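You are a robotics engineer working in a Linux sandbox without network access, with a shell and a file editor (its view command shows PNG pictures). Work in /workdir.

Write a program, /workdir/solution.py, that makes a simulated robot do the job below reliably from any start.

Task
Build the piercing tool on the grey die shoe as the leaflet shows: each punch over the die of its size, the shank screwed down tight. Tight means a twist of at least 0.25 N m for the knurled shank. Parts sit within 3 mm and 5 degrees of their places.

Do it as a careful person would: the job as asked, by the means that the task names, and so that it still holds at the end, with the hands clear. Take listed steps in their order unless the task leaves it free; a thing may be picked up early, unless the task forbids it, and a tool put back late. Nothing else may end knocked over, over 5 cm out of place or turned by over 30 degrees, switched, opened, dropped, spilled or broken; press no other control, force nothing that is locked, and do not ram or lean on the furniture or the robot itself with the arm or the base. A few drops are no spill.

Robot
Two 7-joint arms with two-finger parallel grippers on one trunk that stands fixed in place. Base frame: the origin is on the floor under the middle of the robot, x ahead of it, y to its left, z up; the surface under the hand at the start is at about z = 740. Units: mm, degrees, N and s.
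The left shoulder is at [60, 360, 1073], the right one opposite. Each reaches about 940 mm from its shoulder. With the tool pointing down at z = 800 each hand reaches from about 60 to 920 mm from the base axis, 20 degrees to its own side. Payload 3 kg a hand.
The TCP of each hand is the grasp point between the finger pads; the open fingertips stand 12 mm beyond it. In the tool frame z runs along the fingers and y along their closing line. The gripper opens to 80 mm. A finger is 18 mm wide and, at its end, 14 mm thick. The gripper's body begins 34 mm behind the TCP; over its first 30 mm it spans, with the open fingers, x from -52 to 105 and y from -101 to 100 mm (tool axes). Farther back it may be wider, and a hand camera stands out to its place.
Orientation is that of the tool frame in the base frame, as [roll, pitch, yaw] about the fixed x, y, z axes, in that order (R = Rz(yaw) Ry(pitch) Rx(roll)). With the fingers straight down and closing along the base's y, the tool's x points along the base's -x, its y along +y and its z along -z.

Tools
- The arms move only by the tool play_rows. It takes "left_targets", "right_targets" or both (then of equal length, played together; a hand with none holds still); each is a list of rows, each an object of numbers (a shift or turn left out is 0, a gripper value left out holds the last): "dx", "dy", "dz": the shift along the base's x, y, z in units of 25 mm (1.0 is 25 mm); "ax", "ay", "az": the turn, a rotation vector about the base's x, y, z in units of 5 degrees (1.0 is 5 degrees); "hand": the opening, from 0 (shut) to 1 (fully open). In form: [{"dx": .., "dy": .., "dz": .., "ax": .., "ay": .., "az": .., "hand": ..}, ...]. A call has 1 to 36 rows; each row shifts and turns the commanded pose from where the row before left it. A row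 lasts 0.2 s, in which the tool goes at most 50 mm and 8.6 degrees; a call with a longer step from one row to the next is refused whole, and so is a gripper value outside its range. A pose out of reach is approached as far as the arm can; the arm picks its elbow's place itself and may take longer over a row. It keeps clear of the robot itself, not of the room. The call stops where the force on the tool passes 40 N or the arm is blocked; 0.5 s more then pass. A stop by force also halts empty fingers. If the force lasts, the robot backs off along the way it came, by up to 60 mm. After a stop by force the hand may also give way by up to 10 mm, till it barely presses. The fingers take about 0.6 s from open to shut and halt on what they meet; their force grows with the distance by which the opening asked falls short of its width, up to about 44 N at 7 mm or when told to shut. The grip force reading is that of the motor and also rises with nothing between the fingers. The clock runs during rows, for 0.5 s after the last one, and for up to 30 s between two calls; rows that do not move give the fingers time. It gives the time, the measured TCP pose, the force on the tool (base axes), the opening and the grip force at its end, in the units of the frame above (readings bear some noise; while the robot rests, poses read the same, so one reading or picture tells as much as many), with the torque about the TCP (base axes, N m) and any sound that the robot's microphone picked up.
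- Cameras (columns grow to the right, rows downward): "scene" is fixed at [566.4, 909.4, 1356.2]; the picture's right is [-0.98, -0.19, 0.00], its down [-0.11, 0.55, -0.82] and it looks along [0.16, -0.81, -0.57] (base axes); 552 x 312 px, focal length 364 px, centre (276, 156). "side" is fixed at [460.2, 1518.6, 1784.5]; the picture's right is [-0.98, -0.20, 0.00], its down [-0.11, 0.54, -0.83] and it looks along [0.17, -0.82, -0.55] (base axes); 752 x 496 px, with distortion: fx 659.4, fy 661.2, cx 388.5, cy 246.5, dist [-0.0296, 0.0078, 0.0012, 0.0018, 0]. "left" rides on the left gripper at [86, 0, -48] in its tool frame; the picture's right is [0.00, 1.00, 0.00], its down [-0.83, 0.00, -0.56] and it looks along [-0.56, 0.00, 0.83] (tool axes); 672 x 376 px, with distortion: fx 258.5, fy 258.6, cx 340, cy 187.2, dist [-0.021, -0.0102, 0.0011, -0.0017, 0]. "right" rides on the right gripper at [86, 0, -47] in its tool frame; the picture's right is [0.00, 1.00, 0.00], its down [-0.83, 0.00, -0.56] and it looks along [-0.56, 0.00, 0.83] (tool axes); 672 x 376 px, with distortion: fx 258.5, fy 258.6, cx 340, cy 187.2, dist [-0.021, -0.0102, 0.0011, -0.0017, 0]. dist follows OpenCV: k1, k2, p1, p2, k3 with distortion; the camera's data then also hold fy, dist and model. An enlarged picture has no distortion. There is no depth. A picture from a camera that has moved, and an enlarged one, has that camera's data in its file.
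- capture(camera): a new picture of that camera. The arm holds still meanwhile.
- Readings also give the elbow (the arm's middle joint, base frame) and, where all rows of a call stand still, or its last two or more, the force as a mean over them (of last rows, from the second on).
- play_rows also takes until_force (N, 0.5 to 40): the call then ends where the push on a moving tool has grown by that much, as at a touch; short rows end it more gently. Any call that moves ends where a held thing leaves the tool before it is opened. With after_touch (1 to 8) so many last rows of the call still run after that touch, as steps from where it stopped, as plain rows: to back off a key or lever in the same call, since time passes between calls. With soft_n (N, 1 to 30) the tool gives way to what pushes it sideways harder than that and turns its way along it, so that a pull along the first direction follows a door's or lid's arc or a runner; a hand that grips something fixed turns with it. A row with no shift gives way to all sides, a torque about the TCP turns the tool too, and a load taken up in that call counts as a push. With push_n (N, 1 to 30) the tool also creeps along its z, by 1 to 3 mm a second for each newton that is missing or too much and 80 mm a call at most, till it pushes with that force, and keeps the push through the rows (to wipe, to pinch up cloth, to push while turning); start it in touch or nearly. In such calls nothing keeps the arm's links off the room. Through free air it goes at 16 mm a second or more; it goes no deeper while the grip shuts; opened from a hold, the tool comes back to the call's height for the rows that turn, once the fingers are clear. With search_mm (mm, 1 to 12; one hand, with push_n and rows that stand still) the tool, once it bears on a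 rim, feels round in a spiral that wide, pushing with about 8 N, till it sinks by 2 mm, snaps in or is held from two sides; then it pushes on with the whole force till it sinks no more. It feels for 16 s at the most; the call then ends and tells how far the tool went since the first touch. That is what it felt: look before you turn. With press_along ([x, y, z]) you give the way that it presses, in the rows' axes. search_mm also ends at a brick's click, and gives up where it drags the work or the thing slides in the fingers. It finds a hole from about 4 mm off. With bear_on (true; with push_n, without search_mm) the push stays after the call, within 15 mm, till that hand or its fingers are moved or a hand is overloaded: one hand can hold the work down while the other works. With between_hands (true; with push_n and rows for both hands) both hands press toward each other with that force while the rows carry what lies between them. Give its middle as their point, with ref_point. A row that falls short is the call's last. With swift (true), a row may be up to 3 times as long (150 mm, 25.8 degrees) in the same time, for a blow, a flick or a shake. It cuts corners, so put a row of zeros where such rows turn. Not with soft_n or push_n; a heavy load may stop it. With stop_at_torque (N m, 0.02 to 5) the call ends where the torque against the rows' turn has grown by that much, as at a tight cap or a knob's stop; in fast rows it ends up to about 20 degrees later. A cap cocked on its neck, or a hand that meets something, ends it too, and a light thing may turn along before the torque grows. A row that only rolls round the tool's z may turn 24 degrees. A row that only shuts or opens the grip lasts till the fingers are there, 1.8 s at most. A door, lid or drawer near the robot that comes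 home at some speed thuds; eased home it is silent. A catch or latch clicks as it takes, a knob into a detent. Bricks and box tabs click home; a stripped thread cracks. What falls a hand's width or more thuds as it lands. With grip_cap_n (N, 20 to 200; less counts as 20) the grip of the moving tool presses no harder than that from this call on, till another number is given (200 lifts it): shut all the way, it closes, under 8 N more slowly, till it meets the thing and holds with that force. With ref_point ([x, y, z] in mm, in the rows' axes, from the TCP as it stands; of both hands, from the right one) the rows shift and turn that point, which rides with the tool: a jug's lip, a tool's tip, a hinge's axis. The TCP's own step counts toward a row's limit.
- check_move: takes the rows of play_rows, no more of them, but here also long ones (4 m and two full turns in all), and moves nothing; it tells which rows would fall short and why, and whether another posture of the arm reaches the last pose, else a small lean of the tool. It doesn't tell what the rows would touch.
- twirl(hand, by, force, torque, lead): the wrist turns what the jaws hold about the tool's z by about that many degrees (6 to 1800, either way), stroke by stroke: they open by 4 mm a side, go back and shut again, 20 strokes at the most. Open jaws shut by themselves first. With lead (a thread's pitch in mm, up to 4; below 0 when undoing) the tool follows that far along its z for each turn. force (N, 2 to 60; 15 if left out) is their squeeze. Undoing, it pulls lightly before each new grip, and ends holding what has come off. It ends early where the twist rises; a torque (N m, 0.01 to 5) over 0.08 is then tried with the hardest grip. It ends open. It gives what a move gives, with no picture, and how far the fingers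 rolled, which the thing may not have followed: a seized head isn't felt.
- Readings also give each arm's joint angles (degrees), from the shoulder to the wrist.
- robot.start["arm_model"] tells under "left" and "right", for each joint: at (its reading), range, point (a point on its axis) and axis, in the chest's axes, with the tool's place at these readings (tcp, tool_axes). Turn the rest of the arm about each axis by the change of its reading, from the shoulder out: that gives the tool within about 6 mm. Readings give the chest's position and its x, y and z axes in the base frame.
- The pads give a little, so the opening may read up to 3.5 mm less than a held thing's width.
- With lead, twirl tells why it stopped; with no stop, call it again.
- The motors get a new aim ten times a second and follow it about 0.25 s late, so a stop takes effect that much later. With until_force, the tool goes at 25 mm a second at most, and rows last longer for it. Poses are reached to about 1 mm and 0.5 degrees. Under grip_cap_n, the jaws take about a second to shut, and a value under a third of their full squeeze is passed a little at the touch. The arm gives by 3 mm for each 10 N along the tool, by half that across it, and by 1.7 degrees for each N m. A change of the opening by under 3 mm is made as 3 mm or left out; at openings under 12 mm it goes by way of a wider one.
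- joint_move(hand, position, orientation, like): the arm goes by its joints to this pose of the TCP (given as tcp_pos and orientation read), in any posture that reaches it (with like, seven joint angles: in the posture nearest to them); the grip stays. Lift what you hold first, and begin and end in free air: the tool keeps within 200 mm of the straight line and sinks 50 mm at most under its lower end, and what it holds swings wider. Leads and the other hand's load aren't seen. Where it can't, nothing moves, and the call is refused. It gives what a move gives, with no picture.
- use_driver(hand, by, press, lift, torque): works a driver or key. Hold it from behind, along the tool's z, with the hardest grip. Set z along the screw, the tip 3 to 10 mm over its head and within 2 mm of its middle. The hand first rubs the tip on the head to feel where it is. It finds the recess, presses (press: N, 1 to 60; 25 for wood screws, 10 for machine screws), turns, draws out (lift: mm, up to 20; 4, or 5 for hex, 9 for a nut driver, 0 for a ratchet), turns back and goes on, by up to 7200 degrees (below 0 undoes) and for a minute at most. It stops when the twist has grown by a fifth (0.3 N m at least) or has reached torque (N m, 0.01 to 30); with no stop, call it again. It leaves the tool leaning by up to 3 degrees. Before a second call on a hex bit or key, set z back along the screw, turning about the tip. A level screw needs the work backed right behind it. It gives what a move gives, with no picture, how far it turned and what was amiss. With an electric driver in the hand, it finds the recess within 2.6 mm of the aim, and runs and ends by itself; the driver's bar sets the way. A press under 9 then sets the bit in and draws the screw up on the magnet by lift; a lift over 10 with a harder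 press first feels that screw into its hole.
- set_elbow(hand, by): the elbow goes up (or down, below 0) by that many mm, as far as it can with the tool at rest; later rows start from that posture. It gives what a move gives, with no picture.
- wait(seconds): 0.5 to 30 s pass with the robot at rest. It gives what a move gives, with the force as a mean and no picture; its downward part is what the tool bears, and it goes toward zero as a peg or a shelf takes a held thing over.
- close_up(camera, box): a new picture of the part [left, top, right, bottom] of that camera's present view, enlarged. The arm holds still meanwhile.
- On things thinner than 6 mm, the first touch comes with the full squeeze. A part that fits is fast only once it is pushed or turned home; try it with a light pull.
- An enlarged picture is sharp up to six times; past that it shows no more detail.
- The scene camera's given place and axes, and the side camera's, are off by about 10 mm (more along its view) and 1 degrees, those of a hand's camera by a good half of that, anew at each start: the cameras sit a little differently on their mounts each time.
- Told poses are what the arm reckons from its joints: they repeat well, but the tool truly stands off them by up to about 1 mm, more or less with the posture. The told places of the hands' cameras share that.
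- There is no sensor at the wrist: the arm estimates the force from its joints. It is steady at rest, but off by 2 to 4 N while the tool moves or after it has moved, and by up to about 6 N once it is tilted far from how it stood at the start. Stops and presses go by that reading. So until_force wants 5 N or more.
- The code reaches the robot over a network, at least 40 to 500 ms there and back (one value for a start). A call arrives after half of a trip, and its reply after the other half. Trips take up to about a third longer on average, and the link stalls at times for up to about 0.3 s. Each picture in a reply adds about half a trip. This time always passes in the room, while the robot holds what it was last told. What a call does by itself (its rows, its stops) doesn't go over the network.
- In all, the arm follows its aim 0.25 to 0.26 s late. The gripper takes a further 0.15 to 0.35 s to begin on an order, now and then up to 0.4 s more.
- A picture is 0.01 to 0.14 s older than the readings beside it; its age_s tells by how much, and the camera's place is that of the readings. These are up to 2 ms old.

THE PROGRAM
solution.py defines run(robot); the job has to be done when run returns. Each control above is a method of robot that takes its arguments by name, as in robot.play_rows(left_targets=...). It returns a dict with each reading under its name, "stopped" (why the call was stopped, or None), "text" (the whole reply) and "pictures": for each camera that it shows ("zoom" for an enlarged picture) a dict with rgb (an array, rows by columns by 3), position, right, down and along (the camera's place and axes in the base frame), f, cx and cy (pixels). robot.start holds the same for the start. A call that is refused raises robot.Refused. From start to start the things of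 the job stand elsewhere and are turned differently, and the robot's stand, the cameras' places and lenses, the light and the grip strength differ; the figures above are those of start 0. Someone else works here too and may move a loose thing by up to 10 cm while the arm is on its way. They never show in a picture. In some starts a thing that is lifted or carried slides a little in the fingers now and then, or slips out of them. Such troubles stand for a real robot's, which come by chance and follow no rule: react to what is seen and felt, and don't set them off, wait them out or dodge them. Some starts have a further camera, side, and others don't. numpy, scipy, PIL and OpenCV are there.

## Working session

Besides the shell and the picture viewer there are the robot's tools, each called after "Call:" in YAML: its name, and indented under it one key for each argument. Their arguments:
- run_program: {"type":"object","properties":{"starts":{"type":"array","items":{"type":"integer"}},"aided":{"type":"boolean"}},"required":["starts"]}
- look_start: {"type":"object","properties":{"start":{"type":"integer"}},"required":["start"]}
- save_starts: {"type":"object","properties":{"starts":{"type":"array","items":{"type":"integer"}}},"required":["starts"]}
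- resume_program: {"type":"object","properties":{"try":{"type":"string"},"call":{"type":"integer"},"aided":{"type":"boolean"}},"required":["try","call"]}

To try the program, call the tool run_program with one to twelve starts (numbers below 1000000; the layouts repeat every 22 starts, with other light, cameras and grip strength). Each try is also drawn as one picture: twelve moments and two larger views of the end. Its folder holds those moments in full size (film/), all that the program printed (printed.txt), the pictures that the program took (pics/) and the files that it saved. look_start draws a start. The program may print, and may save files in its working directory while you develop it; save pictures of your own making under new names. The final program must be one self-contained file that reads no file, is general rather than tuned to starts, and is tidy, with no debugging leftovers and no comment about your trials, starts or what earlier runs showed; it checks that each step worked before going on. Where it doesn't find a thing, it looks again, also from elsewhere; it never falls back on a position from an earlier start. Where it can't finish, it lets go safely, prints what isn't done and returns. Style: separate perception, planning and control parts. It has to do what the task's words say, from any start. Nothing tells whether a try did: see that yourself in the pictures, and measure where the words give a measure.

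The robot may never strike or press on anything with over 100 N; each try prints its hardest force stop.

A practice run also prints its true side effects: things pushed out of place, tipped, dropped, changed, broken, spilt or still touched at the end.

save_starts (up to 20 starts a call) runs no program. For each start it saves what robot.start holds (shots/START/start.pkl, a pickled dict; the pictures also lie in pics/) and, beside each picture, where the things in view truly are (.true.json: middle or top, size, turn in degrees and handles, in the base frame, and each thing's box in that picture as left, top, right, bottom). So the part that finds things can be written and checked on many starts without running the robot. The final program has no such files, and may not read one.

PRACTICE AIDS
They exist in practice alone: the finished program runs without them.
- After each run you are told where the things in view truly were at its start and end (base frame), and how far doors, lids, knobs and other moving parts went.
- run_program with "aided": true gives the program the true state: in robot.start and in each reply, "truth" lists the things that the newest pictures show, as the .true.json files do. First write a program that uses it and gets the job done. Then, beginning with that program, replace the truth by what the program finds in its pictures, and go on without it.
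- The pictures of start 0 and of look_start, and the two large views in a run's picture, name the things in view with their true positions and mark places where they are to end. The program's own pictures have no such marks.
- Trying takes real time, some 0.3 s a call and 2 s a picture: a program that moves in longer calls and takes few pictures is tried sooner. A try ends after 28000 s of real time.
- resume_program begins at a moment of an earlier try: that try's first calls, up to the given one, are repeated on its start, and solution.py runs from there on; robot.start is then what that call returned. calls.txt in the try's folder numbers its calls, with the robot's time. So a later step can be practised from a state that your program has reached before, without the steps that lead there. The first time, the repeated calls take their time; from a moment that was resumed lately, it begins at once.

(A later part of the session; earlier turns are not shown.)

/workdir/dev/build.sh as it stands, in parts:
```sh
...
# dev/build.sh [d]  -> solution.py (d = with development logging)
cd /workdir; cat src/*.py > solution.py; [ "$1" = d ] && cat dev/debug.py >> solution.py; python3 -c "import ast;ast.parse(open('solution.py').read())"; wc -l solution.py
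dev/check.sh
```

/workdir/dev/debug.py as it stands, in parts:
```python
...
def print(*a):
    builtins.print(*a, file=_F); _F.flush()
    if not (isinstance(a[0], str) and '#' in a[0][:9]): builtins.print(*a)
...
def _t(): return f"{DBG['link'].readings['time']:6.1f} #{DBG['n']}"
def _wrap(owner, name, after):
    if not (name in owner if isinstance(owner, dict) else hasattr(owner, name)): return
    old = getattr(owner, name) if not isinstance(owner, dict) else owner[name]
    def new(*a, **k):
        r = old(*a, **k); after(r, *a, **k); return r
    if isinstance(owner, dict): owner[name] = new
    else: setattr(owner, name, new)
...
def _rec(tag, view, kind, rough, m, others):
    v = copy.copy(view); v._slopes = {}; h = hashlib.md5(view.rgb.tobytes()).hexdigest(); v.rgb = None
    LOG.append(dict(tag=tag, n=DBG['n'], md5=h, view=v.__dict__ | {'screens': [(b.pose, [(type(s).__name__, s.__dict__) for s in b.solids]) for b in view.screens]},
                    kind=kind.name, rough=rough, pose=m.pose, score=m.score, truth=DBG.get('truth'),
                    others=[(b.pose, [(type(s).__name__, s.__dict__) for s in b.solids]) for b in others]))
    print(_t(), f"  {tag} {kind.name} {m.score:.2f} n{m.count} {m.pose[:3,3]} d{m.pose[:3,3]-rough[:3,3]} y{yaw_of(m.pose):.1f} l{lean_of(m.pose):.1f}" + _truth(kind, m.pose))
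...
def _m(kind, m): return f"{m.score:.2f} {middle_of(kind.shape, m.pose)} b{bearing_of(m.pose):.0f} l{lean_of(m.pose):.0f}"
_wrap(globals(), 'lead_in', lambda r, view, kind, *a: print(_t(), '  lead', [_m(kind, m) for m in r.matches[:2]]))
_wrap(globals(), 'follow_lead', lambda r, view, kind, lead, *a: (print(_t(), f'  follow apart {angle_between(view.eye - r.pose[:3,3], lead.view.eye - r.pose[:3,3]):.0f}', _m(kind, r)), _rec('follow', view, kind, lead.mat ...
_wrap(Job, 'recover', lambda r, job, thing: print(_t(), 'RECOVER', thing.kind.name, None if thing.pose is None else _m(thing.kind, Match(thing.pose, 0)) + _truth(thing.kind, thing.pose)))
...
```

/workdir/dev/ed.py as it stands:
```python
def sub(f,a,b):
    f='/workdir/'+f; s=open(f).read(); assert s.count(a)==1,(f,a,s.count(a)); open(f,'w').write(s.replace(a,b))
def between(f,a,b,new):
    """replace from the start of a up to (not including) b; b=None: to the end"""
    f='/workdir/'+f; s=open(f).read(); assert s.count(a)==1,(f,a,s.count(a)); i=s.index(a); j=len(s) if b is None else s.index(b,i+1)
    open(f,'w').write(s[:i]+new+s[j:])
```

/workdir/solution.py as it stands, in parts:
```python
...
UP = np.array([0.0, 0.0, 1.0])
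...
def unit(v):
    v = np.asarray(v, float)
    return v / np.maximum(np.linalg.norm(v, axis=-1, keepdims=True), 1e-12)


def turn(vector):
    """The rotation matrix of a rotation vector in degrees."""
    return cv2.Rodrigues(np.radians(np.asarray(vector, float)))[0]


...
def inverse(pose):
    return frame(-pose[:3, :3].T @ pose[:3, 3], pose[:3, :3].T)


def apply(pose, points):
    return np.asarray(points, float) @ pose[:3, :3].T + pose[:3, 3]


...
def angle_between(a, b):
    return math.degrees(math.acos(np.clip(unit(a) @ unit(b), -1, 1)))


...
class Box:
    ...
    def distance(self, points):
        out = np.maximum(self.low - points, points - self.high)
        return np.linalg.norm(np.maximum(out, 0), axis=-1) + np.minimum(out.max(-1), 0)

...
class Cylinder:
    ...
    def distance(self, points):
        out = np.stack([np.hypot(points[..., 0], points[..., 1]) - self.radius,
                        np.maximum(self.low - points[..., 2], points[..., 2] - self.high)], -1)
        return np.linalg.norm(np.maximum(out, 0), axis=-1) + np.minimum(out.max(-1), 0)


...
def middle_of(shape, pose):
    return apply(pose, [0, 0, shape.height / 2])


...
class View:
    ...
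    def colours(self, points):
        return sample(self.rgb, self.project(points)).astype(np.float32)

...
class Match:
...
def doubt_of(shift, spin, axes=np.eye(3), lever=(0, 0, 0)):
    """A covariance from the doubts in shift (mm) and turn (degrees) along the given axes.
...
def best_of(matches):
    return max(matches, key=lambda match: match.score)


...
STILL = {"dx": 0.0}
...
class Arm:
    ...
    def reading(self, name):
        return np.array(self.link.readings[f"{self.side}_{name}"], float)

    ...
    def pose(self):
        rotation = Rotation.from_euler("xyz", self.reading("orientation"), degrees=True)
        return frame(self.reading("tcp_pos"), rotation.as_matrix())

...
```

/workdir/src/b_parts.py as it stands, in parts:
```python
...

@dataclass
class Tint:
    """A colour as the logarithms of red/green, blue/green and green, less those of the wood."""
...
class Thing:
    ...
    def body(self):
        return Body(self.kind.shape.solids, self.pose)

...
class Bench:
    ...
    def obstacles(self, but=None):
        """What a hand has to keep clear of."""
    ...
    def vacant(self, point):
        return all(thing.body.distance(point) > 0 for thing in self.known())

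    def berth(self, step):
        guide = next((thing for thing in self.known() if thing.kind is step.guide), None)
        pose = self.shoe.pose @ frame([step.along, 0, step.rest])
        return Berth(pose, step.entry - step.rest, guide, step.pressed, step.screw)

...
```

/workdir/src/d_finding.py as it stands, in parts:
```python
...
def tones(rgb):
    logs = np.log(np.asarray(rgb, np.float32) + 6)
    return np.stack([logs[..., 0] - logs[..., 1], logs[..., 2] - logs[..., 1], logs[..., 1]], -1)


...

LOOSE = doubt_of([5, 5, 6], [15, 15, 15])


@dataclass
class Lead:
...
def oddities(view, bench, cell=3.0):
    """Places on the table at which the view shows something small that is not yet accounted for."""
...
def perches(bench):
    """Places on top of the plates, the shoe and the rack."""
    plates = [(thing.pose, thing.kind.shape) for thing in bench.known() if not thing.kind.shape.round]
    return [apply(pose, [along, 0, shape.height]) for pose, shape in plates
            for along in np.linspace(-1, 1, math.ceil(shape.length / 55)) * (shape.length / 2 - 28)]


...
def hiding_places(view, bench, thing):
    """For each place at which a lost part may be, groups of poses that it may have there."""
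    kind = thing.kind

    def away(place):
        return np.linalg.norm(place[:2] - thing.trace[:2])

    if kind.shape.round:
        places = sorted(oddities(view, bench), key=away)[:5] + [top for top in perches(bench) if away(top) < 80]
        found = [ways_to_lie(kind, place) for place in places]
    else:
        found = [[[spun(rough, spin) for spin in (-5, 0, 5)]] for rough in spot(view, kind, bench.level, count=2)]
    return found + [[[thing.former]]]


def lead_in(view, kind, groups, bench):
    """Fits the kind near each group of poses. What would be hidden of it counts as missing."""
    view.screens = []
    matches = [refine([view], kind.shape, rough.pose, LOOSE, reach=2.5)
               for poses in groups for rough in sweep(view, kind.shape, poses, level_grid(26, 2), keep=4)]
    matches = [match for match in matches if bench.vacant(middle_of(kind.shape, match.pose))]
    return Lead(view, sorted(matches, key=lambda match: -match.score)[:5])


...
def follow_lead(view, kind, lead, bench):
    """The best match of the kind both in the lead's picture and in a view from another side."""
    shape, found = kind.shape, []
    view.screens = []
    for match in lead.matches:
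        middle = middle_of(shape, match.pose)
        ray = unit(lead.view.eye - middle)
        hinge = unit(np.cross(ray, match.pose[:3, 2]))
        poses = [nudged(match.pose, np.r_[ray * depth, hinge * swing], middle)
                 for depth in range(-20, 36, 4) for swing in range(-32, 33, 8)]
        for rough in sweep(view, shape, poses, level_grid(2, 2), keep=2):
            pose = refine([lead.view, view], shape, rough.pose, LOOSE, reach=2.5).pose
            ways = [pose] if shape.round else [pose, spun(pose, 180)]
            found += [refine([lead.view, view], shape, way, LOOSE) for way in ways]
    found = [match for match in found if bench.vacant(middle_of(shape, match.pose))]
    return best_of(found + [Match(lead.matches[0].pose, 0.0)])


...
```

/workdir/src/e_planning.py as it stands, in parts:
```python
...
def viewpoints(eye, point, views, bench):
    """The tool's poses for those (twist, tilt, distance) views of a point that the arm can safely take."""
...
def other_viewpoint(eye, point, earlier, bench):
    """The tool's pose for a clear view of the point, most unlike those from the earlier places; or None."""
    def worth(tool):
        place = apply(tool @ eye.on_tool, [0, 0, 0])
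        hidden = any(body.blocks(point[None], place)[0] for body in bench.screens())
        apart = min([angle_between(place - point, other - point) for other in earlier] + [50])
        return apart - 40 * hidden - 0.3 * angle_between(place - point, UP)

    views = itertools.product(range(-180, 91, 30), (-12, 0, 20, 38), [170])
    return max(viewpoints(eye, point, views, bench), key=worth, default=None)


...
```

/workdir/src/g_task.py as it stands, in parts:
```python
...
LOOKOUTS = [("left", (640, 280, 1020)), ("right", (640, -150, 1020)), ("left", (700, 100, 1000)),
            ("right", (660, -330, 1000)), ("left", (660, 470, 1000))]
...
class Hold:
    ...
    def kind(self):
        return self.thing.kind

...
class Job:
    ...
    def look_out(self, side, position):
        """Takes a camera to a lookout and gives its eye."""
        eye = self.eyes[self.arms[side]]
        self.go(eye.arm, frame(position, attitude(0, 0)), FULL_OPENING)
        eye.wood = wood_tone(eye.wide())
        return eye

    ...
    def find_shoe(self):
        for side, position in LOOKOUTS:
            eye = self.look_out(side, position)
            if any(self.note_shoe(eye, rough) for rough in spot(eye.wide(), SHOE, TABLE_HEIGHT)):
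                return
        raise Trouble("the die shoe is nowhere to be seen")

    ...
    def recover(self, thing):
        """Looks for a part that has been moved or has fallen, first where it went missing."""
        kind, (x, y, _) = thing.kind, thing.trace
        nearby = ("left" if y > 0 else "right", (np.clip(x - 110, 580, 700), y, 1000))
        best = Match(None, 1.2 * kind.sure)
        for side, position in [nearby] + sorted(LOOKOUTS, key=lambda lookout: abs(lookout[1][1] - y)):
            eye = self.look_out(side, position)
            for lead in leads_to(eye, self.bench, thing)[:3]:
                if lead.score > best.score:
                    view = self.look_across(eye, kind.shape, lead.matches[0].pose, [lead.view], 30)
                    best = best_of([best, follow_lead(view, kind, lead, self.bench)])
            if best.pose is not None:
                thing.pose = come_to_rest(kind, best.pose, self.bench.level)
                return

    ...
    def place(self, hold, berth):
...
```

```bash
cd /workdir && python3 - <<'E'
exec(open('/workdir/dev/ed.py').read())
sub('src/b_parts.py','''    def berth(self, step):''','''    def bears(self, shape, pose):
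        """Whether the table or some thing would hold up a shape at this pose."""
        points = apply(pose, np.vstack([shape.hull * [1, 1, part] for part in (0.25, 0.5, 0.75, 1)]))
        low = points[:, 2].min() - self.level
        return -6 < low and min([low] + [body.distance(points).min() for body in self.obstacles()]) < 6

    def berth(self, step):''')
sub('src/d_finding.py','''        places = sorted(oddities(view, bench), key=away)[:5] + [top for top in perches(bench) if away(top) < 80]''',
'''        places = sorted((place for place in oddities(view, bench) if place[0] < FARTHEST), key=away)[:5]
        places += [top for top in perches(bench) if away(top) < 80]''')
sub('src/d_finding.py','''LOOSE = doubt_of([5, 5, 6], [15, 15, 15])
''','''LOOSE = doubt_of([5, 5, 6], [15, 15, 15])
FARTHEST = 970
''')
sub('src/d_finding.py','''    found = [match for match in found if bench.vacant(middle_of(shape, match.pose))]
    return best_of(found + [Match(lead.matches[0].pose, 0.0)])''','''    found = [match for match in found if bench.vacant(middle_of(shape, match.pose)) and bench.bears(shape, match.pose)
             and angle_between(view.eye - match.pose[:3, 3], lead.view.eye - match.pose[:3, 3]) > 12]
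    return best_of(found + [Match(lead.matches[0].pose, 0.0)])''')
sub('src/d_finding.py','''def lead_in(''','''def flank_tones(view, shape, pose):
    """The tones that the view shows along the near flank of a round shape."""
    heights = np.linspace(0.08, 0.92, 24) * shape.height
    toward = unit(apply(inverse(pose), view.eye) * [1, 1, 0])
    points = [radius * 0.9 * turn(UP * aside) @ toward + UP * height for aside in (-35, 0, 35)
              for height, radius in zip(heights, np.interp(heights, *shape.profile.T[::-1]))]
    return tones(view.colours(apply(pose, points))) - view.wood


def lead_in(''')
sub('src/e_planning.py','''    views = itertools.product(range(-180, 91, 30), (-12, 0, 20, 38), [170])
    return max(viewpoints(eye, point, views, bench), key=worth, default=None)''','''    for distance in (170, 250):
        tools = viewpoints(eye, point, itertools.product(range(-180, 91, 30), (-12, 0, 20, 38), [distance]), bench)
        if tools:
            return max(tools, key=worth)
    return None''')
between('src/g_task.py','''        kind, (x, y, _) = thing.kind, thing.trace''','''            eye = self.look_out(side, position)
            for lead''','''        kind, best = thing.kind, Match(None, 1.2 * thing.kind.sure)
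        for side, position in lookouts_round(thing.trace):
''')
sub('src/g_task.py','''@dataclass
class Hold:''','''def lookouts_round(point):
    """The lookouts from which to search for something that went missing at this point, nearest first."""
    x, y, _ = point
    side = "left" if y > 0 else "right"
    nearby = [(side, (np.clip(x - 110, 580, 700), y, 1000)), (side, (570, y, 1040))]
    return nearby + sorted(LOOKOUTS, key=lambda lookout: abs(lookout[1][1] - y))


@dataclass
class Hold:''')
sub('dev/debug.py','''_wrap(globals(), 'lead_in', lambda r, view, kind, *a: print(_t(), '  lead', [_m(kind, m) for m in r.matches[:2]]))''',
'''def _hue(view, kind, m):
    if not kind.shape.round: return ''
    t = flank_tones(view, kind.shape, m.pose); return f" hue{np.median(t, 0)}"
_wrap(globals(), 'lead_in', lambda r, view, kind, *a: (print(_t(), '  lead', [_m(kind, m) + _hue(view, kind, m) for m in r.matches[:2]]), [_rec('lead', view, kind, m.pose, m, []) for m in r.matches[:1]]))''')
sub('dev/debug.py','''_m(kind, r)), _rec('follow',''','''_m(kind, r), _hue(view, kind, r)), _rec('follow',''')
E
cat > dev/drops.py <<'E'


# ---- practice drops (development only)
_go, _play, _run2 = Job.go, Arm.play, run
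def _go2(self, arm, target, opening=None, load=()):
    step = 12 - len(self.to_do)
    if len(load) and step in DBG['drops']:
        DBG['drops'].remove(step); DBG['drop'] = True
    _go(self, arm, target, opening, load)
def _play2(self, rows, **o):
    if DBG.get('drop') and self.reading('grip_force') > 10 and self.width > 3:
        DBG['drop'] = False; rng = DBG['rng']
        k = int(min(len(rows) - 1, rng.choice([0, 0, 1, 2, 3, 5, 8])))
        rows = [dict(r) for r in rows] + [dict(STILL)] * max(0, min(36, k + 5) - len(rows)); rows[k]['hand'] = min(1, (self.width + 4) / 80)
        _play(self, rows, **o); print('PRACTICE DROP', DBG['job'].to_do[0], 'row', k)
        return _play(self, [{'hand': 0.0}] + [STILL] * 4)
    return _play(self, rows, **o)
Job.go, Arm.play = _go2, _play2
def run(robot):
    rng = DBG['rng'] = np.random.default_rng(int(abs(sum(robot.start['left_tcp_pos'])) * 10) + SEED)
    DBG['drops'] = set(int(i) for i in rng.choice(STEPS, COUNT, replace=False))
    _run2(robot)
E
cat > dev/drop.sh <<'E'
#!/bin/bash
# dev/drop.sh SEED COUNT "steps"
cd /workdir; cat src/*.py dev/debug.py dev/drops.py > solution.py; echo "SEED, COUNT, STEPS = $1, $2, [$3]" >> solution.py; dev/check.sh
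E
chmod +x dev/drop.sh; dev/drop.sh 1 2 "0,1,2,3,5,6,8,9,10"
```

```text
imports ok
```

Call:
run_program:
  starts: [0,1,2,3,4,5,6,7]
  aided: true

```text
start 0: the program ran to its end; ended at 1005 s after 506 calls; force stops 0; side effects: none; picture: runs/033_start0/film.png
truly, at the start (base frame, mm): stripper plate middle [631.0, 409.0, 747.0], turned -70.0 degrees; top plate middle [730.0, 269.0, 748.0], turned -89.0 degrees; guide pillar middle [820.0, -60.0, 790.0], turned -90.0 degrees; small die button middle [712.0, 110.0, 748.0], turned -68.0 degrees; blue die spring middle [838.0, 308.0, 756.0], turned -67.0 degrees; small punch middle [820.0, -160.0, 777.0], turned -90.0 degrees; guide pillar middle [820.0, -110.0, 790.0], turned -90.0 degrees; large die button middle [723.0, -19.0, 748.0], turned -93.0 degrees; blue die spring middle [853.0, 361.0, 756.0], turned -76.0 degrees; large punch middle [820.0, -210.0, 777.0], turned -90.0 degrees; knurled shank middle [700.0, -180.0, 772.0], turned -90.0 degrees
truly, at the end (base frame, mm): stripper plate middle [790.0, 130.0, 773.0], turned -91.0 degrees; top plate middle [790.0, 130.0, 820.0], turned -92.0 degrees; guide pillar middle [791.0, 180.0, 792.0], turned -66.0 degrees; small die button middle [790.0, 145.0, 758.0], turned -67.0 degrees; blue die spring middle [789.0, 80.0, 796.0], turned -126.0 degrees; small punch middle [791.0, 145.0, 804.0], turned -55.0 degrees; guide pillar middle [789.0, 80.0, 792.0], turned -158.0 degrees; large die button middle [790.0, 115.0, 758.0], turned -67.0 degrees; blue die spring middle [791.0, 180.0, 796.0], turned -101.0 degrees; large punch middle [789.0, 115.0, 804.0], turned -80.0 degrees; knurled shank middle [790.0, 130.0,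 847.0], turned -26.0 degrees
PRACTICE DROP fit the small die button row 3
Trying again to fit the small die button: the small die button slipped out of the fingers.
PRACTICE DROP fit the guide pillar row 8
Trying again to fit the guide pillar: the guide pillar slipped out of the fingers.
Trying again to fit the top plate: the left arm was stopped: stopped in row 4 (left hand): the held thing left the tool; the commanded pose is now the measured one.
Trying again to tighten the shank: the shank took only 0.17 N m.
The shank is tightened with 0.56 N m.
The piercing tool is built and its shank is tight.

start 1: the program ran to its end; ended at 1083 s after 528 calls; force stops 0; side effects: none; picture: runs/033_start1/film.png
truly, at the start (base frame, mm): stripper plate middle [617.0, 305.0, 747.0], turned -89.0 degrees; top plate middle [690.0, 331.0, 748.0], turned -88.0 degrees; guide pillar middle [820.0, -60.0, 790.0], turned -90.0 degrees; small die button middle [627.0, -33.0, 748.0], turned -118.0 degrees; blue die spring middle [743.0, 226.0, 756.0], turned -111.0 degrees; small punch middle [820.0, -160.0, 777.0], turned -90.0 degrees; guide pillar middle [820.0, -110.0, 790.0], turned -90.0 degrees; large die button middle [676.0, 32.0, 748.0], turned -117.0 degrees; blue die spring middle [856.0, 269.0, 756.0], turned -112.0 degrees; large punch middle [820.0, -210.0, 777.0], turned -90.0 degrees; knurled shank middle [700.0, -180.0, 772.0], turned -90.0 degrees
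truly, at the end (base frame, mm): stripper plate middle [790.0, 130.0, 773.0], turned -90.0 degrees; top plate middle [790.0, 130.0, 820.0], turned -92.0 degrees; guide pillar middle [791.0, 180.0, 792.0], turned -72.0 degrees; small die button middle [790.0, 145.0, 758.0], turned -93.0 degrees; blue die spring middle [789.0, 80.0, 796.0], turned -95.0 degrees; small punch middle [790.0, 145.0, 804.0], turned -65.0 degrees; guide pillar middle [789.0, 80.0, 792.0], turned -78.0 degrees; large die button middle [790.0, 115.0, 758.0], turned -105.0 degrees; blue die spring middle [791.0, 180.0, 796.0], turned -128.0 degrees; large punch middle [789.0, 115.0, 804.0], turned -70.0 degrees; knurled shank middle [790.0, 130.0, 847.0], turned -26.0 degrees
PRACTICE DROP fit the die spring row 0
Trying again to fit the die spring: the die spring slipped out of the fingers.
PRACTICE DROP fit the shank row 0
Trying again to fit the shank: the shank slipped out of the fingers.
Trying again to fit the shank: the left arm was stopped: stopped in row 5 (left hand): the held thing left the tool; the commanded pose is now the measured one.
Trying again to tighten the shank: the shank took only 0.19 N m.
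The shank is tightened with 0.47 N m.
The piercing tool is built and its shank is tight.

start 2: the program ran to its end; ended at 504 s after 261 calls; force stops 0; side effects: none; picture: runs/033_start2/film.png
truly, at the start (base frame, mm): stripper plate middle [674.0, 290.0, 747.0], turned -78.0 degrees; top plate middle [778.0, 420.0, 748.0], turned -90.0 degrees; guide pillar middle [820.0, -60.0, 790.0], turned -90.0 degrees; small die button middle [702.0, -32.0, 748.0], turned -100.0 degrees; blue die spring middle [746.0, 230.0, 756.0], turned -112.0 degrees; small punch middle [820.0, -160.0, 777.0], turned -90.0 degrees; guide pillar middle [820.0, -110.0, 790.0], turned -90.0 degrees; large die button middle [639.0, -109.0, 748.0], turned -100.0 degrees; blue die spring middle [855.0, 374.0, 756.0], turned -75.0 degrees; large punch middle [820.0, -210.0, 777.0], turned -90.0 degrees; knurled shank middle [700.0, -180.0, 772.0], turned -90.0 degrees
truly, at the end (base frame, mm): stripper plate middle [674.0, 290.0, 747.0], turned -78.0 degrees; top plate middle [778.0, 420.0, 748.0], turned -90.0 degrees; guide pillar middle [790.0, 180.0, 792.0], turned -70.0 degrees; small die button middle [790.0, 145.0, 758.0], turned -89.0 degrees; blue die spring middle [746.0, 230.0, 756.0], turned -112.0 degrees; small punch middle [820.0, -160.0, 777.0], turned -90.0 degrees; guide pillar middle [820.0, -110.0, 790.0], turned -40.0 degrees; large die button middle [790.0, 115.0, 758.0], turned -82.0 degrees; blue die spring middle [855.0, 374.0, 756.0], turned -75.0 degrees; large punch middle [820.0, -210.0, 777.0], turned -90.0 degrees; knurled shank middle [700.0, -180.0, 772.0], turned -90.0 degrees
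PRACTICE DROP fit the small die button row 3
Trying again to fit the small die button: the small die button slipped out of the fingers.
PRACTICE DROP fit the guide pillar row 0
Trying again to fit the guide pillar: the guide pillar slipped out of the fingers.
Trying again to fit the guide pillar: the guide pillar is not where it was.
Trying again to fit the guide pillar: no hand can take the guide pillar.
Trying again to fit the guide pillar: no hand can take the guide pillar.
Trying again to fit the guide pillar: no hand can take the guide pillar.
Trying again to fit the guide pillar: no hand can take the guide pillar.
Trying again to fit the guide pillar: no hand can take the guide pillar.
Stopped: no hand can take the guide pillar. Not done: fit the guide pillar, fit the stripper plate, fit the die spring, fit the die spring, fit the top plate, fit the large punch, fit the small punch, fit the shank, tighten the shank.

start 3: the program crashed; ended at 921 s after 427 calls; force stops 0; side effects: none; picture: runs/033_start3/film.png
truly, at the start (base frame, mm): stripper plate middle [617.0, 345.0, 747.0], turned -68.0 degrees; top plate middle [729.0, 333.0, 748.0], turned -112.0 degrees; guide pillar middle [820.0, -60.0, 790.0], turned -90.0 degrees; small die button middle [721.0, 54.0, 748.0], turned -84.0 degrees; blue die spring middle [865.0, 316.0, 756.0], turned -56.0 degrees; small punch middle [820.0, -160.0, 777.0], turned -90.0 degrees; guide pillar middle [820.0, -110.0, 790.0], turned -90.0 degrees; large die button middle [698.0, -16.0, 748.0], turned -90.0 degrees; blue die spring middle [824.0, 434.0, 756.0], turned -64.0 degrees; large punch middle [820.0, -210.0, 777.0], turned -90.0 degrees; knurled shank middle [700.0, -180.0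, 772.0], turned -90.0 degrees
truly, at the end (base frame, mm): stripper plate middle [790.0, 130.0, 774.0], turned -90.0 degrees; top plate middle [729.0, 333.0, 748.0], turned -112.0 degrees; guide pillar middle [790.0, 180.0, 792.0], turned -71.0 degrees; small die button middle [790.0, 145.0, 758.0], turned -85.0 degrees; blue die spring middle [853.0, 351.0, 755.0], turned 18.0 degrees; small punch middle [820.0, -160.0, 777.0], turned -90.0 degrees; guide pillar middle [790.0, 80.0, 792.0], turned 41.0 degrees; large die button middle [790.0, 115.0, 758.0], turned -79.0 degrees; blue die spring middle [790.0, 80.0, 797.0], turned -90.0 degrees; large punch middle [820.0, -210.0, 777.0], turned -90.0 degrees; knurled shank middle [700.0, -180.0, 772.0], turned -90.0 degrees; leaflet middle [1087.0, 96.0, 873.0], turned -70.0 degrees
Trying again to fit the small die button: the left arm was stopped: stopped in row 5 (left hand): the held thing left the tool; the commanded pose is now the measured one.
PRACTICE DROP fit the guide pillar row 8
Trying again to fit the guide pillar: the guide pillar slipped out of the fingers.
Trying again to fit the guide pillar: the guide pillar is not where it was.
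Trying again to fit the guide pillar: the jaws did not close on the guide pillar.
Aiming again: the guide pillar does not find its way in.
Aiming again: the guide pillar does not find its way in.
Trying again to fit the guide pillar: the guide pillar does not find its way in.
Trying again to fit the die spring: the left arm was stopped: stopped in row 4 (left hand): the held thing left the tool; the commanded pose is now the measured one.
Traceback (most recent call last):
  File "solution.py", line 2028, in run
    _run2(robot)
    ~~~~~^^^^^^^
  File "solution.py", line 2003, in run
    try: _run(_Spy(robot))
         ~~~~^^^^^^^^^^^^^
  File "solution.py", line 1914, in run
    job.build()
    ~~~~~~~~~^^
  File "solution.py", line 1570, in build
    self.persist(self.fit, step)
    ~~~~~~~~~~~~^^^^^^^^^^^^^^^^
  File "solution.py", line 1576, in persist
    action(*arguments)
    ~~~~~~^^^^^^^^^^^^
  File "solution.py", line 1687, in fit
    hold = self.deliver(step.kind, berth)
  File "solution.py", line 1698, in deliver
    hold = self.take(move)
  File "solution.py", line 1935, in new
    r = old(*a, **k); after(r, *a, **k); return r
  File "solution.py", line 1722, in take
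    arm.grip(move.grip.width)
    ~~~~~~~~^^^^^^^^^^^^^^^^^
  File "solution.py", line 1935, in new
    r = old(*a, **k); after(r, *a, **k); return r
  File "solution.py", line 1480, in grip
    near = [{"hand": (width + 2.5) / FULL_OPENING}, STILL] * (self.width > width + 6)
           ~~~~~~~~~~~~~~~~~~~~~~~~~~~~~~~~~~~~~~~~~~~~~~~~^~~~~~~~~~~~~~~~~~~~~~~~~~
TypeError: can't multiply sequence by non-int of type 'numpy.bool'

start 4: the program ran to its end; ended at 1140 s after 698 calls; force stops 0; side effects: none; picture: runs/033_start4/film.png
truly, at the start (base frame, mm): stripper plate middle [671.0, 412.0, 747.0], turned -111.0 degrees; top plate middle [766.0, 322.0, 748.0], turned -89.0 degrees; guide pillar middle [820.0, -60.0, 790.0], turned -90.0 degrees; small die button middle [631.0, 78.0, 748.0], turned -90.0 degrees; blue die spring middle [848.0, 302.0, 756.0], turned -108.0 degrees; small punch middle [820.0, -160.0, 777.0], turned -90.0 degrees; guide pillar middle [820.0, -110.0, 790.0], turned -90.0 degrees; large die button middle [724.0, 26.0, 748.0], turned -95.0 degrees; blue die spring middle [857.0, 429.0, 756.0], turned -112.0 degrees; large punch middle [820.0, -210.0, 777.0], turned -90.0 degrees; knurled shank middle [700.0, -180.0, 772.0], turned -90.0 degrees
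truly, at the end (base frame, mm): stripper plate middle [788.0, 128.0, 825.0], turned -91.0 degrees; top plate middle [766.0, 322.0, 748.0], turned -89.0 degrees; guide pillar middle [991.0, 26.0, 748.0], turned 174.0 degrees; small die button middle [790.0, 144.0, 758.0], turned -83.0 degrees; blue die spring middle [848.0, 302.0, 756.0], turned -108.0 degrees; small punch middle [820.0, -160.0, 777.0], turned -90.0 degrees; guide pillar middle [790.0, 179.0, 792.0], turned -60.0 degrees; large die button middle [790.0, 115.0, 758.0], turned -110.0 degrees; blue die spring middle [857.0, 429.0, 756.0], turned -112.0 degrees; large punch middle [820.0, -210.0, 777.0], turned -90.0 degrees; knurled shank middle [700.0, -180.0, 772.0], turned -90.0 degrees
PRACTICE DROP fit the guide pillar row 1
Trying again to fit the guide pillar: the guide pillar slipped out of the fingers.
Aiming again: the guide pillar cannot be brought to its place as it is held.
Aiming again: the guide pillar cannot be brought to its place as it is held.
Aiming again: the left arm fell short by 9 mm and 1 degrees.
Aiming again: the guide pillar cannot be brought to its place as it is held.
Trying again to fit the guide pillar: the guide pillar cannot be brought to its place as it is held.
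Trying again to fit the stripper plate: the stripper plate does not sit in its place.
Trying again to fit the stripper plate: the stripper plate is nowhere to be seen.
Trying again to fit the stripper plate: the stripper plate is nowhere to be seen.
Trying again to fit the stripper plate: the stripper plate is nowhere to be seen.
Trying again to fit the stripper plate: the stripper plate is nowhere to be seen.
Trying again to fit the stripper plate: the stripper plate is nowhere to be seen.
Trying again to fit the stripper plate: the stripper plate is nowhere to be seen.
Stopped: the stripper plate is nowhere to be seen. Not done: fit the stripper plate, fit the die spring, fit the die spring, fit the top plate, fit the large punch, fit the small punch, fit the shank, tighten the shank.

start 5: the program ran to its end; ended at 708 s after 362 calls; force stops 0; side effects: none; picture: runs/033_start5/film.png
truly, at the start (base frame, mm): stripper plate middle [675.0, 410.0, 747.0], turned -80.0 degrees; top plate middle [702.0, 250.0, 748.0], turned -57.0 degrees; guide pillar middle [820.0, -60.0, 790.0], turned -90.0 degrees; small die button middle [613.0, -23.0, 748.0], turned -102.0 degrees; blue die spring middle [827.0, 318.0, 756.0], turned -75.0 degrees; small punch middle [820.0, -160.0, 777.0], turned -90.0 degrees; guide pillar middle [820.0, -110.0, 790.0], turned -90.0 degrees; large die button middle [585.0, 22.0, 748.0], turned -96.0 degrees; blue die spring middle [750.0, 441.0, 756.0], turned -112.0 degrees; large punch middle [820.0, -210.0, 777.0], turned -90.0 degrees; knurled shank middle [700.0, -180.0, 772.0], turned -90.0 degrees
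truly, at the end (base frame, mm): stripper plate middle [790.0, 129.0, 773.0], turned -90.0 degrees; top plate middle [790.0, 129.0, 820.0], turned -90.0 degrees; guide pillar middle [790.0, 180.0, 792.0], turned -70.0 degrees; blue die spring middle [790.0, 79.0, 796.0], turned -92.0 degrees; small punch middle [820.0, -160.0, 777.0], turned -90.0 degrees; guide pillar middle [790.0, 80.0, 792.0], turned -77.0 degrees; blue die spring middle [790.0, 179.0, 796.0], turned -141.0 degrees; large punch middle [750.0, -153.0, 747.0], turned -41.0 degrees; knurled shank middle [700.0, -180.0, 772.0], turned -90.0 degrees
PRACTICE DROP fit the large die button row 1
Trying again to fit the large die button: the large die button slipped out of the fingers.
PRACTICE DROP fit the large punch row 0
Trying again to fit the large punch: the large punch slipped out of the fingers.
Trying again to fit the large punch: no hand can take the large punch.
Trying again to fit the large punch: no hand can take the large punch.
Trying again to fit the large punch: no hand can take the large punch.
Trying again to fit the large punch: no hand can take the large punch.
Trying again to fit the large punch: no hand can take the large punch.
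Trying again to fit the large punch: no hand can take the large punch.
Stopped: no hand can take the large punch. Not done: fit the large punch, fit the small punch, fit the shank, tighten the shank.

start 6: the program ran to its end; ended at 455 s after 252 calls; force stops 0; side effects: none; picture: runs/033_start6/film.png
truly, at the start (base frame, mm): stripper plate middle [670.0, 391.0, 747.0], turned -71.0 degrees; top plate middle [771.0, 313.0, 748.0], turned -90.0 degrees; guide pillar middle [820.0, -60.0, 790.0], turned -90.0 degrees; small die button middle [663.0, -88.0, 748.0], turned -124.0 degrees; blue die spring middle [845.0, 270.0, 756.0], turned -54.0 degrees; small punch middle [820.0, -160.0, 777.0], turned -90.0 degrees; guide pillar middle [820.0, -110.0, 790.0], turned -90.0 degrees; large die button middle [770.0, -109.0, 748.0], turned -116.0 degrees; blue die spring middle [840.0, 454.0, 756.0], turned -72.0 degrees; large punch middle [820.0, -210.0, 777.0], turned -90.0 degrees; knurled shank middle [700.0, -180.0, 772.0], turned -90.0 degrees
truly, at the end (base frame, mm): stripper plate middle [670.0, 391.0, 747.0], turned -71.0 degrees; top plate middle [771.0, 313.0, 748.0], turned -90.0 degrees; guide pillar middle [790.0, 180.0, 792.0], turned -71.0 degrees; small die button middle [790.0, 145.0, 758.0], turned -98.0 degrees; blue die spring middle [845.0, 270.0, 756.0], turned -54.0 degrees; small punch middle [820.0, -160.0, 777.0], turned -90.0 degrees; guide pillar middle [817.0, -122.0, 800.0], turned -77.0 degrees; large die button middle [790.0, 114.0, 758.0], turned -96.0 degrees; blue die spring middle [840.0, 454.0, 756.0], turned -72.0 degrees; large punch middle [820.0, -210.0, 777.0], turned -90.0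 degrees; knurled shank middle [700.0, -180.0, 772.0], turned -90.0 degrees
PRACTICE DROP fit the guide pillar row 3
Trying again to fit the guide pillar: the guide pillar slipped out of the fingers.
Trying again to fit the guide pillar: no hand can take the guide pillar.
Trying again to fit the guide pillar: no hand can take the guide pillar.
Trying again to fit the guide pillar: no hand can take the guide pillar.
Trying again to fit the guide pillar: no hand can take the guide pillar.
Trying again to fit the guide pillar: no hand can take the guide pillar.
Trying again to fit the guide pillar: no hand can take the guide pillar.
Stopped: no hand can take the guide pillar. Not done: fit the guide pillar, fit the stripper plate, fit the die spring, fit the die spring, fit the top plate, fit the large punch, fit the small punch, fit the shank, tighten the shank.

start 7: the program ran to its end; ended at 435 s after 256 calls; force stops 0; side effects: none; picture: runs/033_start7/film.png
truly, at the start (base frame, mm): stripper plate middle [654.0, 273.0, 747.0], turned -89.0 degrees; top plate middle [769.0, 418.0, 748.0], turned -109.0 degrees; guide pillar middle [820.0, -60.0, 790.0], turned -90.0 degrees; small die button middle [765.0, -25.0, 748.0], turned -101.0 degrees; blue die spring middle [814.0, 276.0, 756.0], turned -100.0 degrees; small punch middle [820.0, -160.0, 777.0], turned -90.0 degrees; guide pillar middle [820.0, -110.0, 790.0], turned -90.0 degrees; large die button middle [667.0, -66.0, 748.0], turned -93.0 degrees; blue die spring middle [862.0, 382.0, 756.0], turned -74.0 degrees; large punch middle [820.0, -210.0, 777.0], turned -90.0 degrees; knurled shank middle [700.0, -180.0, 772.0], turned -90.0 degrees
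truly, at the end (base frame, mm): stripper plate middle [790.0, 130.0, 773.0], turned -90.0 degrees; top plate middle [769.0, 418.0, 748.0], turned -109.0 degrees; guide pillar middle [790.0, 180.0, 792.0], turned -71.0 degrees; small die button middle [790.0, 145.0, 758.0], turned -123.0 degrees; blue die spring middle [790.0, 80.0, 797.0], turned -144.0 degrees; small punch middle [820.0, -160.0, 777.0], turned -90.0 degrees; guide pillar middle [790.0, 80.0, 792.0], turned -79.0 degrees; large die button middle [790.0, 115.0, 758.0], turned -76.0 degrees; blue die spring middle [974.0, 352.0, 754.0], turned -13.0 degrees; large punch middle [820.0, -210.0, 777.0], turned -90.0 degrees; knurled shank middle [700.0, -180.0, 772.0], turned -90.0 degrees
PRACTICE DROP fit the die spring row 8
Trying again to fit the die spring: the die spring slipped out of the fingers.
Trying again to fit the die spring: no hand can take the die spring.
Trying again to fit the die spring: no hand can take the die spring.
Trying again to fit the die spring: no hand can take the die spring.
Trying again to fit the die spring: no hand can take the die spring.
Trying again to fit the die spring: no hand can take the die spring.
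Trying again to fit the die spring: no hand can take the die spring.
Stopped: no hand can take the die spring. Not done: fit the die spring, fit the top plate, fit the large punch, fit the small punch, fit the shank, tighten the shank.
```

```bash
cd /workdir && grep -n -A60 "twirl" runs/033_start0/log.txt | cut -c1-200 | grep -v "settle\|travel" | head -70
```

```text
436: 858.8 #437   twirl (np.float64(1440.0), 0.2) None 1060.0 l [790.2 130.9 865.7] h137 t0.6 r-0.1 F[-1.3  0.3 -0.4] w38.5
438- 866.8 #441   push 10 l [789.6 129.8 885.9] h137 t0.0 r0.1 F[-1.2  2.4  8.8] w0.0
439- 868.9 #442   push 1 l [789.2 129.8 886. ] h137 t-0.2 r0.3 F[-0.8  1.5  0.5] w0.0
440- 868.9 #442   proud 1.3
442- 874.3 #444   fit shank 0.41 n274 [790.18 131.21 822.76] d[0.44 1.54 0.86] y-90.0 l0.2 err[-0.77  1.15  0.76] tilt0
445- 886.4 #452   grip l [790.4 129.9 846.8] h-76 t-0.2 r-0.1 F[-1.7  1.5  0.8] w47.2 44.3 M [-0.11 -0.29 -0.03]
446- 886.4 #453      M [-0.05, -0.26, 0.13] [-0.06, -0.12, 0.04] 102.4 165.6
447- 888.1 #454      M [-0.08, -0.29, 0.1] [-0.08, -0.12, 0.04] 100.2 165.6
448- 889.8 #455      M [-0.02, -0.38, 0.06] [-0.04, -0.12, 0.05] 98.2 165.6
449- 891.4 #456      M [-0.11, -0.43, 0.12] [-0.06, -0.12, 0.04] 96.1 165.6
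450- 893.1 #457      M [-0.27, -0.4, 0.2] [-0.07, -0.11, 0.04] 94.3 165.6
451- 894.8 #458      M [-0.11, -0.41, 0.12] [-0.07, -0.12, 0.04] 92.2 165.6
452- 896.4 #459      M [-0.15, -0.43, 0.09] [-0.07, -0.12, 0.04] 90.1 165.6
453- 898.1 #460      M [-0.19, -0.23, 0.05] [-0.14, 0.02, 0.03] 88.2 165.6
454- 899.8 #461      M [-0.13, -0.25, -0.04] [-0.14, 0.02, 0.04] 86.4 165.6
455- 901.5 #462      M [-0.12, -0.3, 0.1] [-0.13, 0.02, 0.03] 84.2 165.6
456- 903.1 #463      M [-0.22, -0.44, 0.13] [-0.13, -0.02, 0.05] 82.1 165.6
457- 904.8 #464      M [-0.16, -0.43, 0.1] [-0.04, 0.09, -0.01] 80.3 165.6
458- 906.5 #465      M [-0.25, -0.44, 0.09] [-0.05, 0.1, 0.0] 78.2 165.6
459- 908.1 #466      M [-0.35, -0.36, 0.19] [-0.05, 0.11, 0.0] 76.3 165.6
460- 909.8 #467      M [-0.42, -0.31, 0.18] [-0.05, 0.09, 0.02] 74.2 165.6
461- 911.5 #468      M [-0.3, -0.49, 0.07] [-0.07, 0.11, 0.03] 72.3 165.6
462- 913.2 #469      M [-0.17, -0.26, 0.07] [-0.07, 0.08, 0.02] 70.3 165.6
463- 917.1 #470   wring 0.17 l [790.6 129.9 844.3] h-110 t-0.2 r0.1 F[-0.7  0.3  0.8] w61.3
464-Trying again to tighten the shank: the shank took only 0.17 N m.
466- 920.2 #472   fit shank 0.45 n273 [790.91 130.99 822.74] d[1.17 1.32 0.84] y-90.1 l0.3 err[-0.18  0.86  0.74] tilt0
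469- 928.0 #479   ! ['stopped: the twist at the wrist rose to the torque asked for']
470: 957.4 #479   twirl (np.float64(317.28830303830364), 0.2) the twist at the wrist rose to the torque asked for 274.0 l [790.5 131.4 864.3] h-114 t0.0 r-0.0 F[-1.6  0.1  0.6] w38.5
472- 965.4 #483   push 10 l [790.3 129.5 884.8] h-114 t0.3 r-0.1 F[-3.   2.5  9.8] w0.0
473- 967.5 #484   push 1 l [789.7 129.7 886.7] h-114 t0.4 r-0.3 F[-1.3  2.   1.1] w0.0
474- 967.5 #484   proud 0.2
476- 970.1 #486   fit shank 0.40 n274 [789.94 130.5  821.41] d[0.2  0.83 0.61] y-90.0 l0.3 err[0.   0.36 0.41] tilt0
479- 980.2 #492   grip l [790.1 129.6 846.3] h-76 t0.1 r0.1 F[-0.7  1.   1.3] w47.2 44.0 M [-0.38 -0.31  0.1 ]
480- 980.2 #493      M [-0.27, -0.32, 0.1] [-0.15, -0.09, 0.16] 102.3 165.6
481- 982.0 #494      M [-0.38, -0.29, 0.19] [-0.17, -0.08, 0.15] 100.4 165.6
482- 983.7 #495      M [-0.34, -0.36, 0.27] [-0.19, -0.11, 0.15] 98.2 165.6
483- 985.4 #496      M [-0.43, -0.41, 0.3] [-0.17, -0.09, 0.15] 96.5 165.6
484- 987.1 #497      M [-0.43, -0.4, 0.37] [-0.19, -0.1, 0.16] 94.5 165.6
485- 988.7 #498      M [-0.45, -0.41, 0.4] [-0.19, -0.09, 0.16] 92.7 165.6
486- 990.4 #499      M [-0.43, -0.41, 0.44] [-0.18, -0.12, 0.16] 90.7 165.6
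487- 992.1 #500      M [-0.41, -0.42, 0.54] [-0.2, -0.11, 0.16] 89.0 165.6
488- 993.8 #501      M [-0.35, -0.32, 0.69] [-0.19, -0.11, 0.15] 87.1 165.6
489- 996.9 #502   wring 0.56 l [789.9 129.4 846.2] h-94 t0.1 r-0.0 F[-1.   1.5  0.8] w61.3
490-1000.3 #505   fit shank 0.49 n276 [790.04 130.53 821.59] d[0.3  0.86 1.01] y-90.1 l0.2 err[0.02 0.43 0.59] tilt0
491-The shank is tightened with 0.56 N m.
492-The piercing tool is built and its shank is tight.
```

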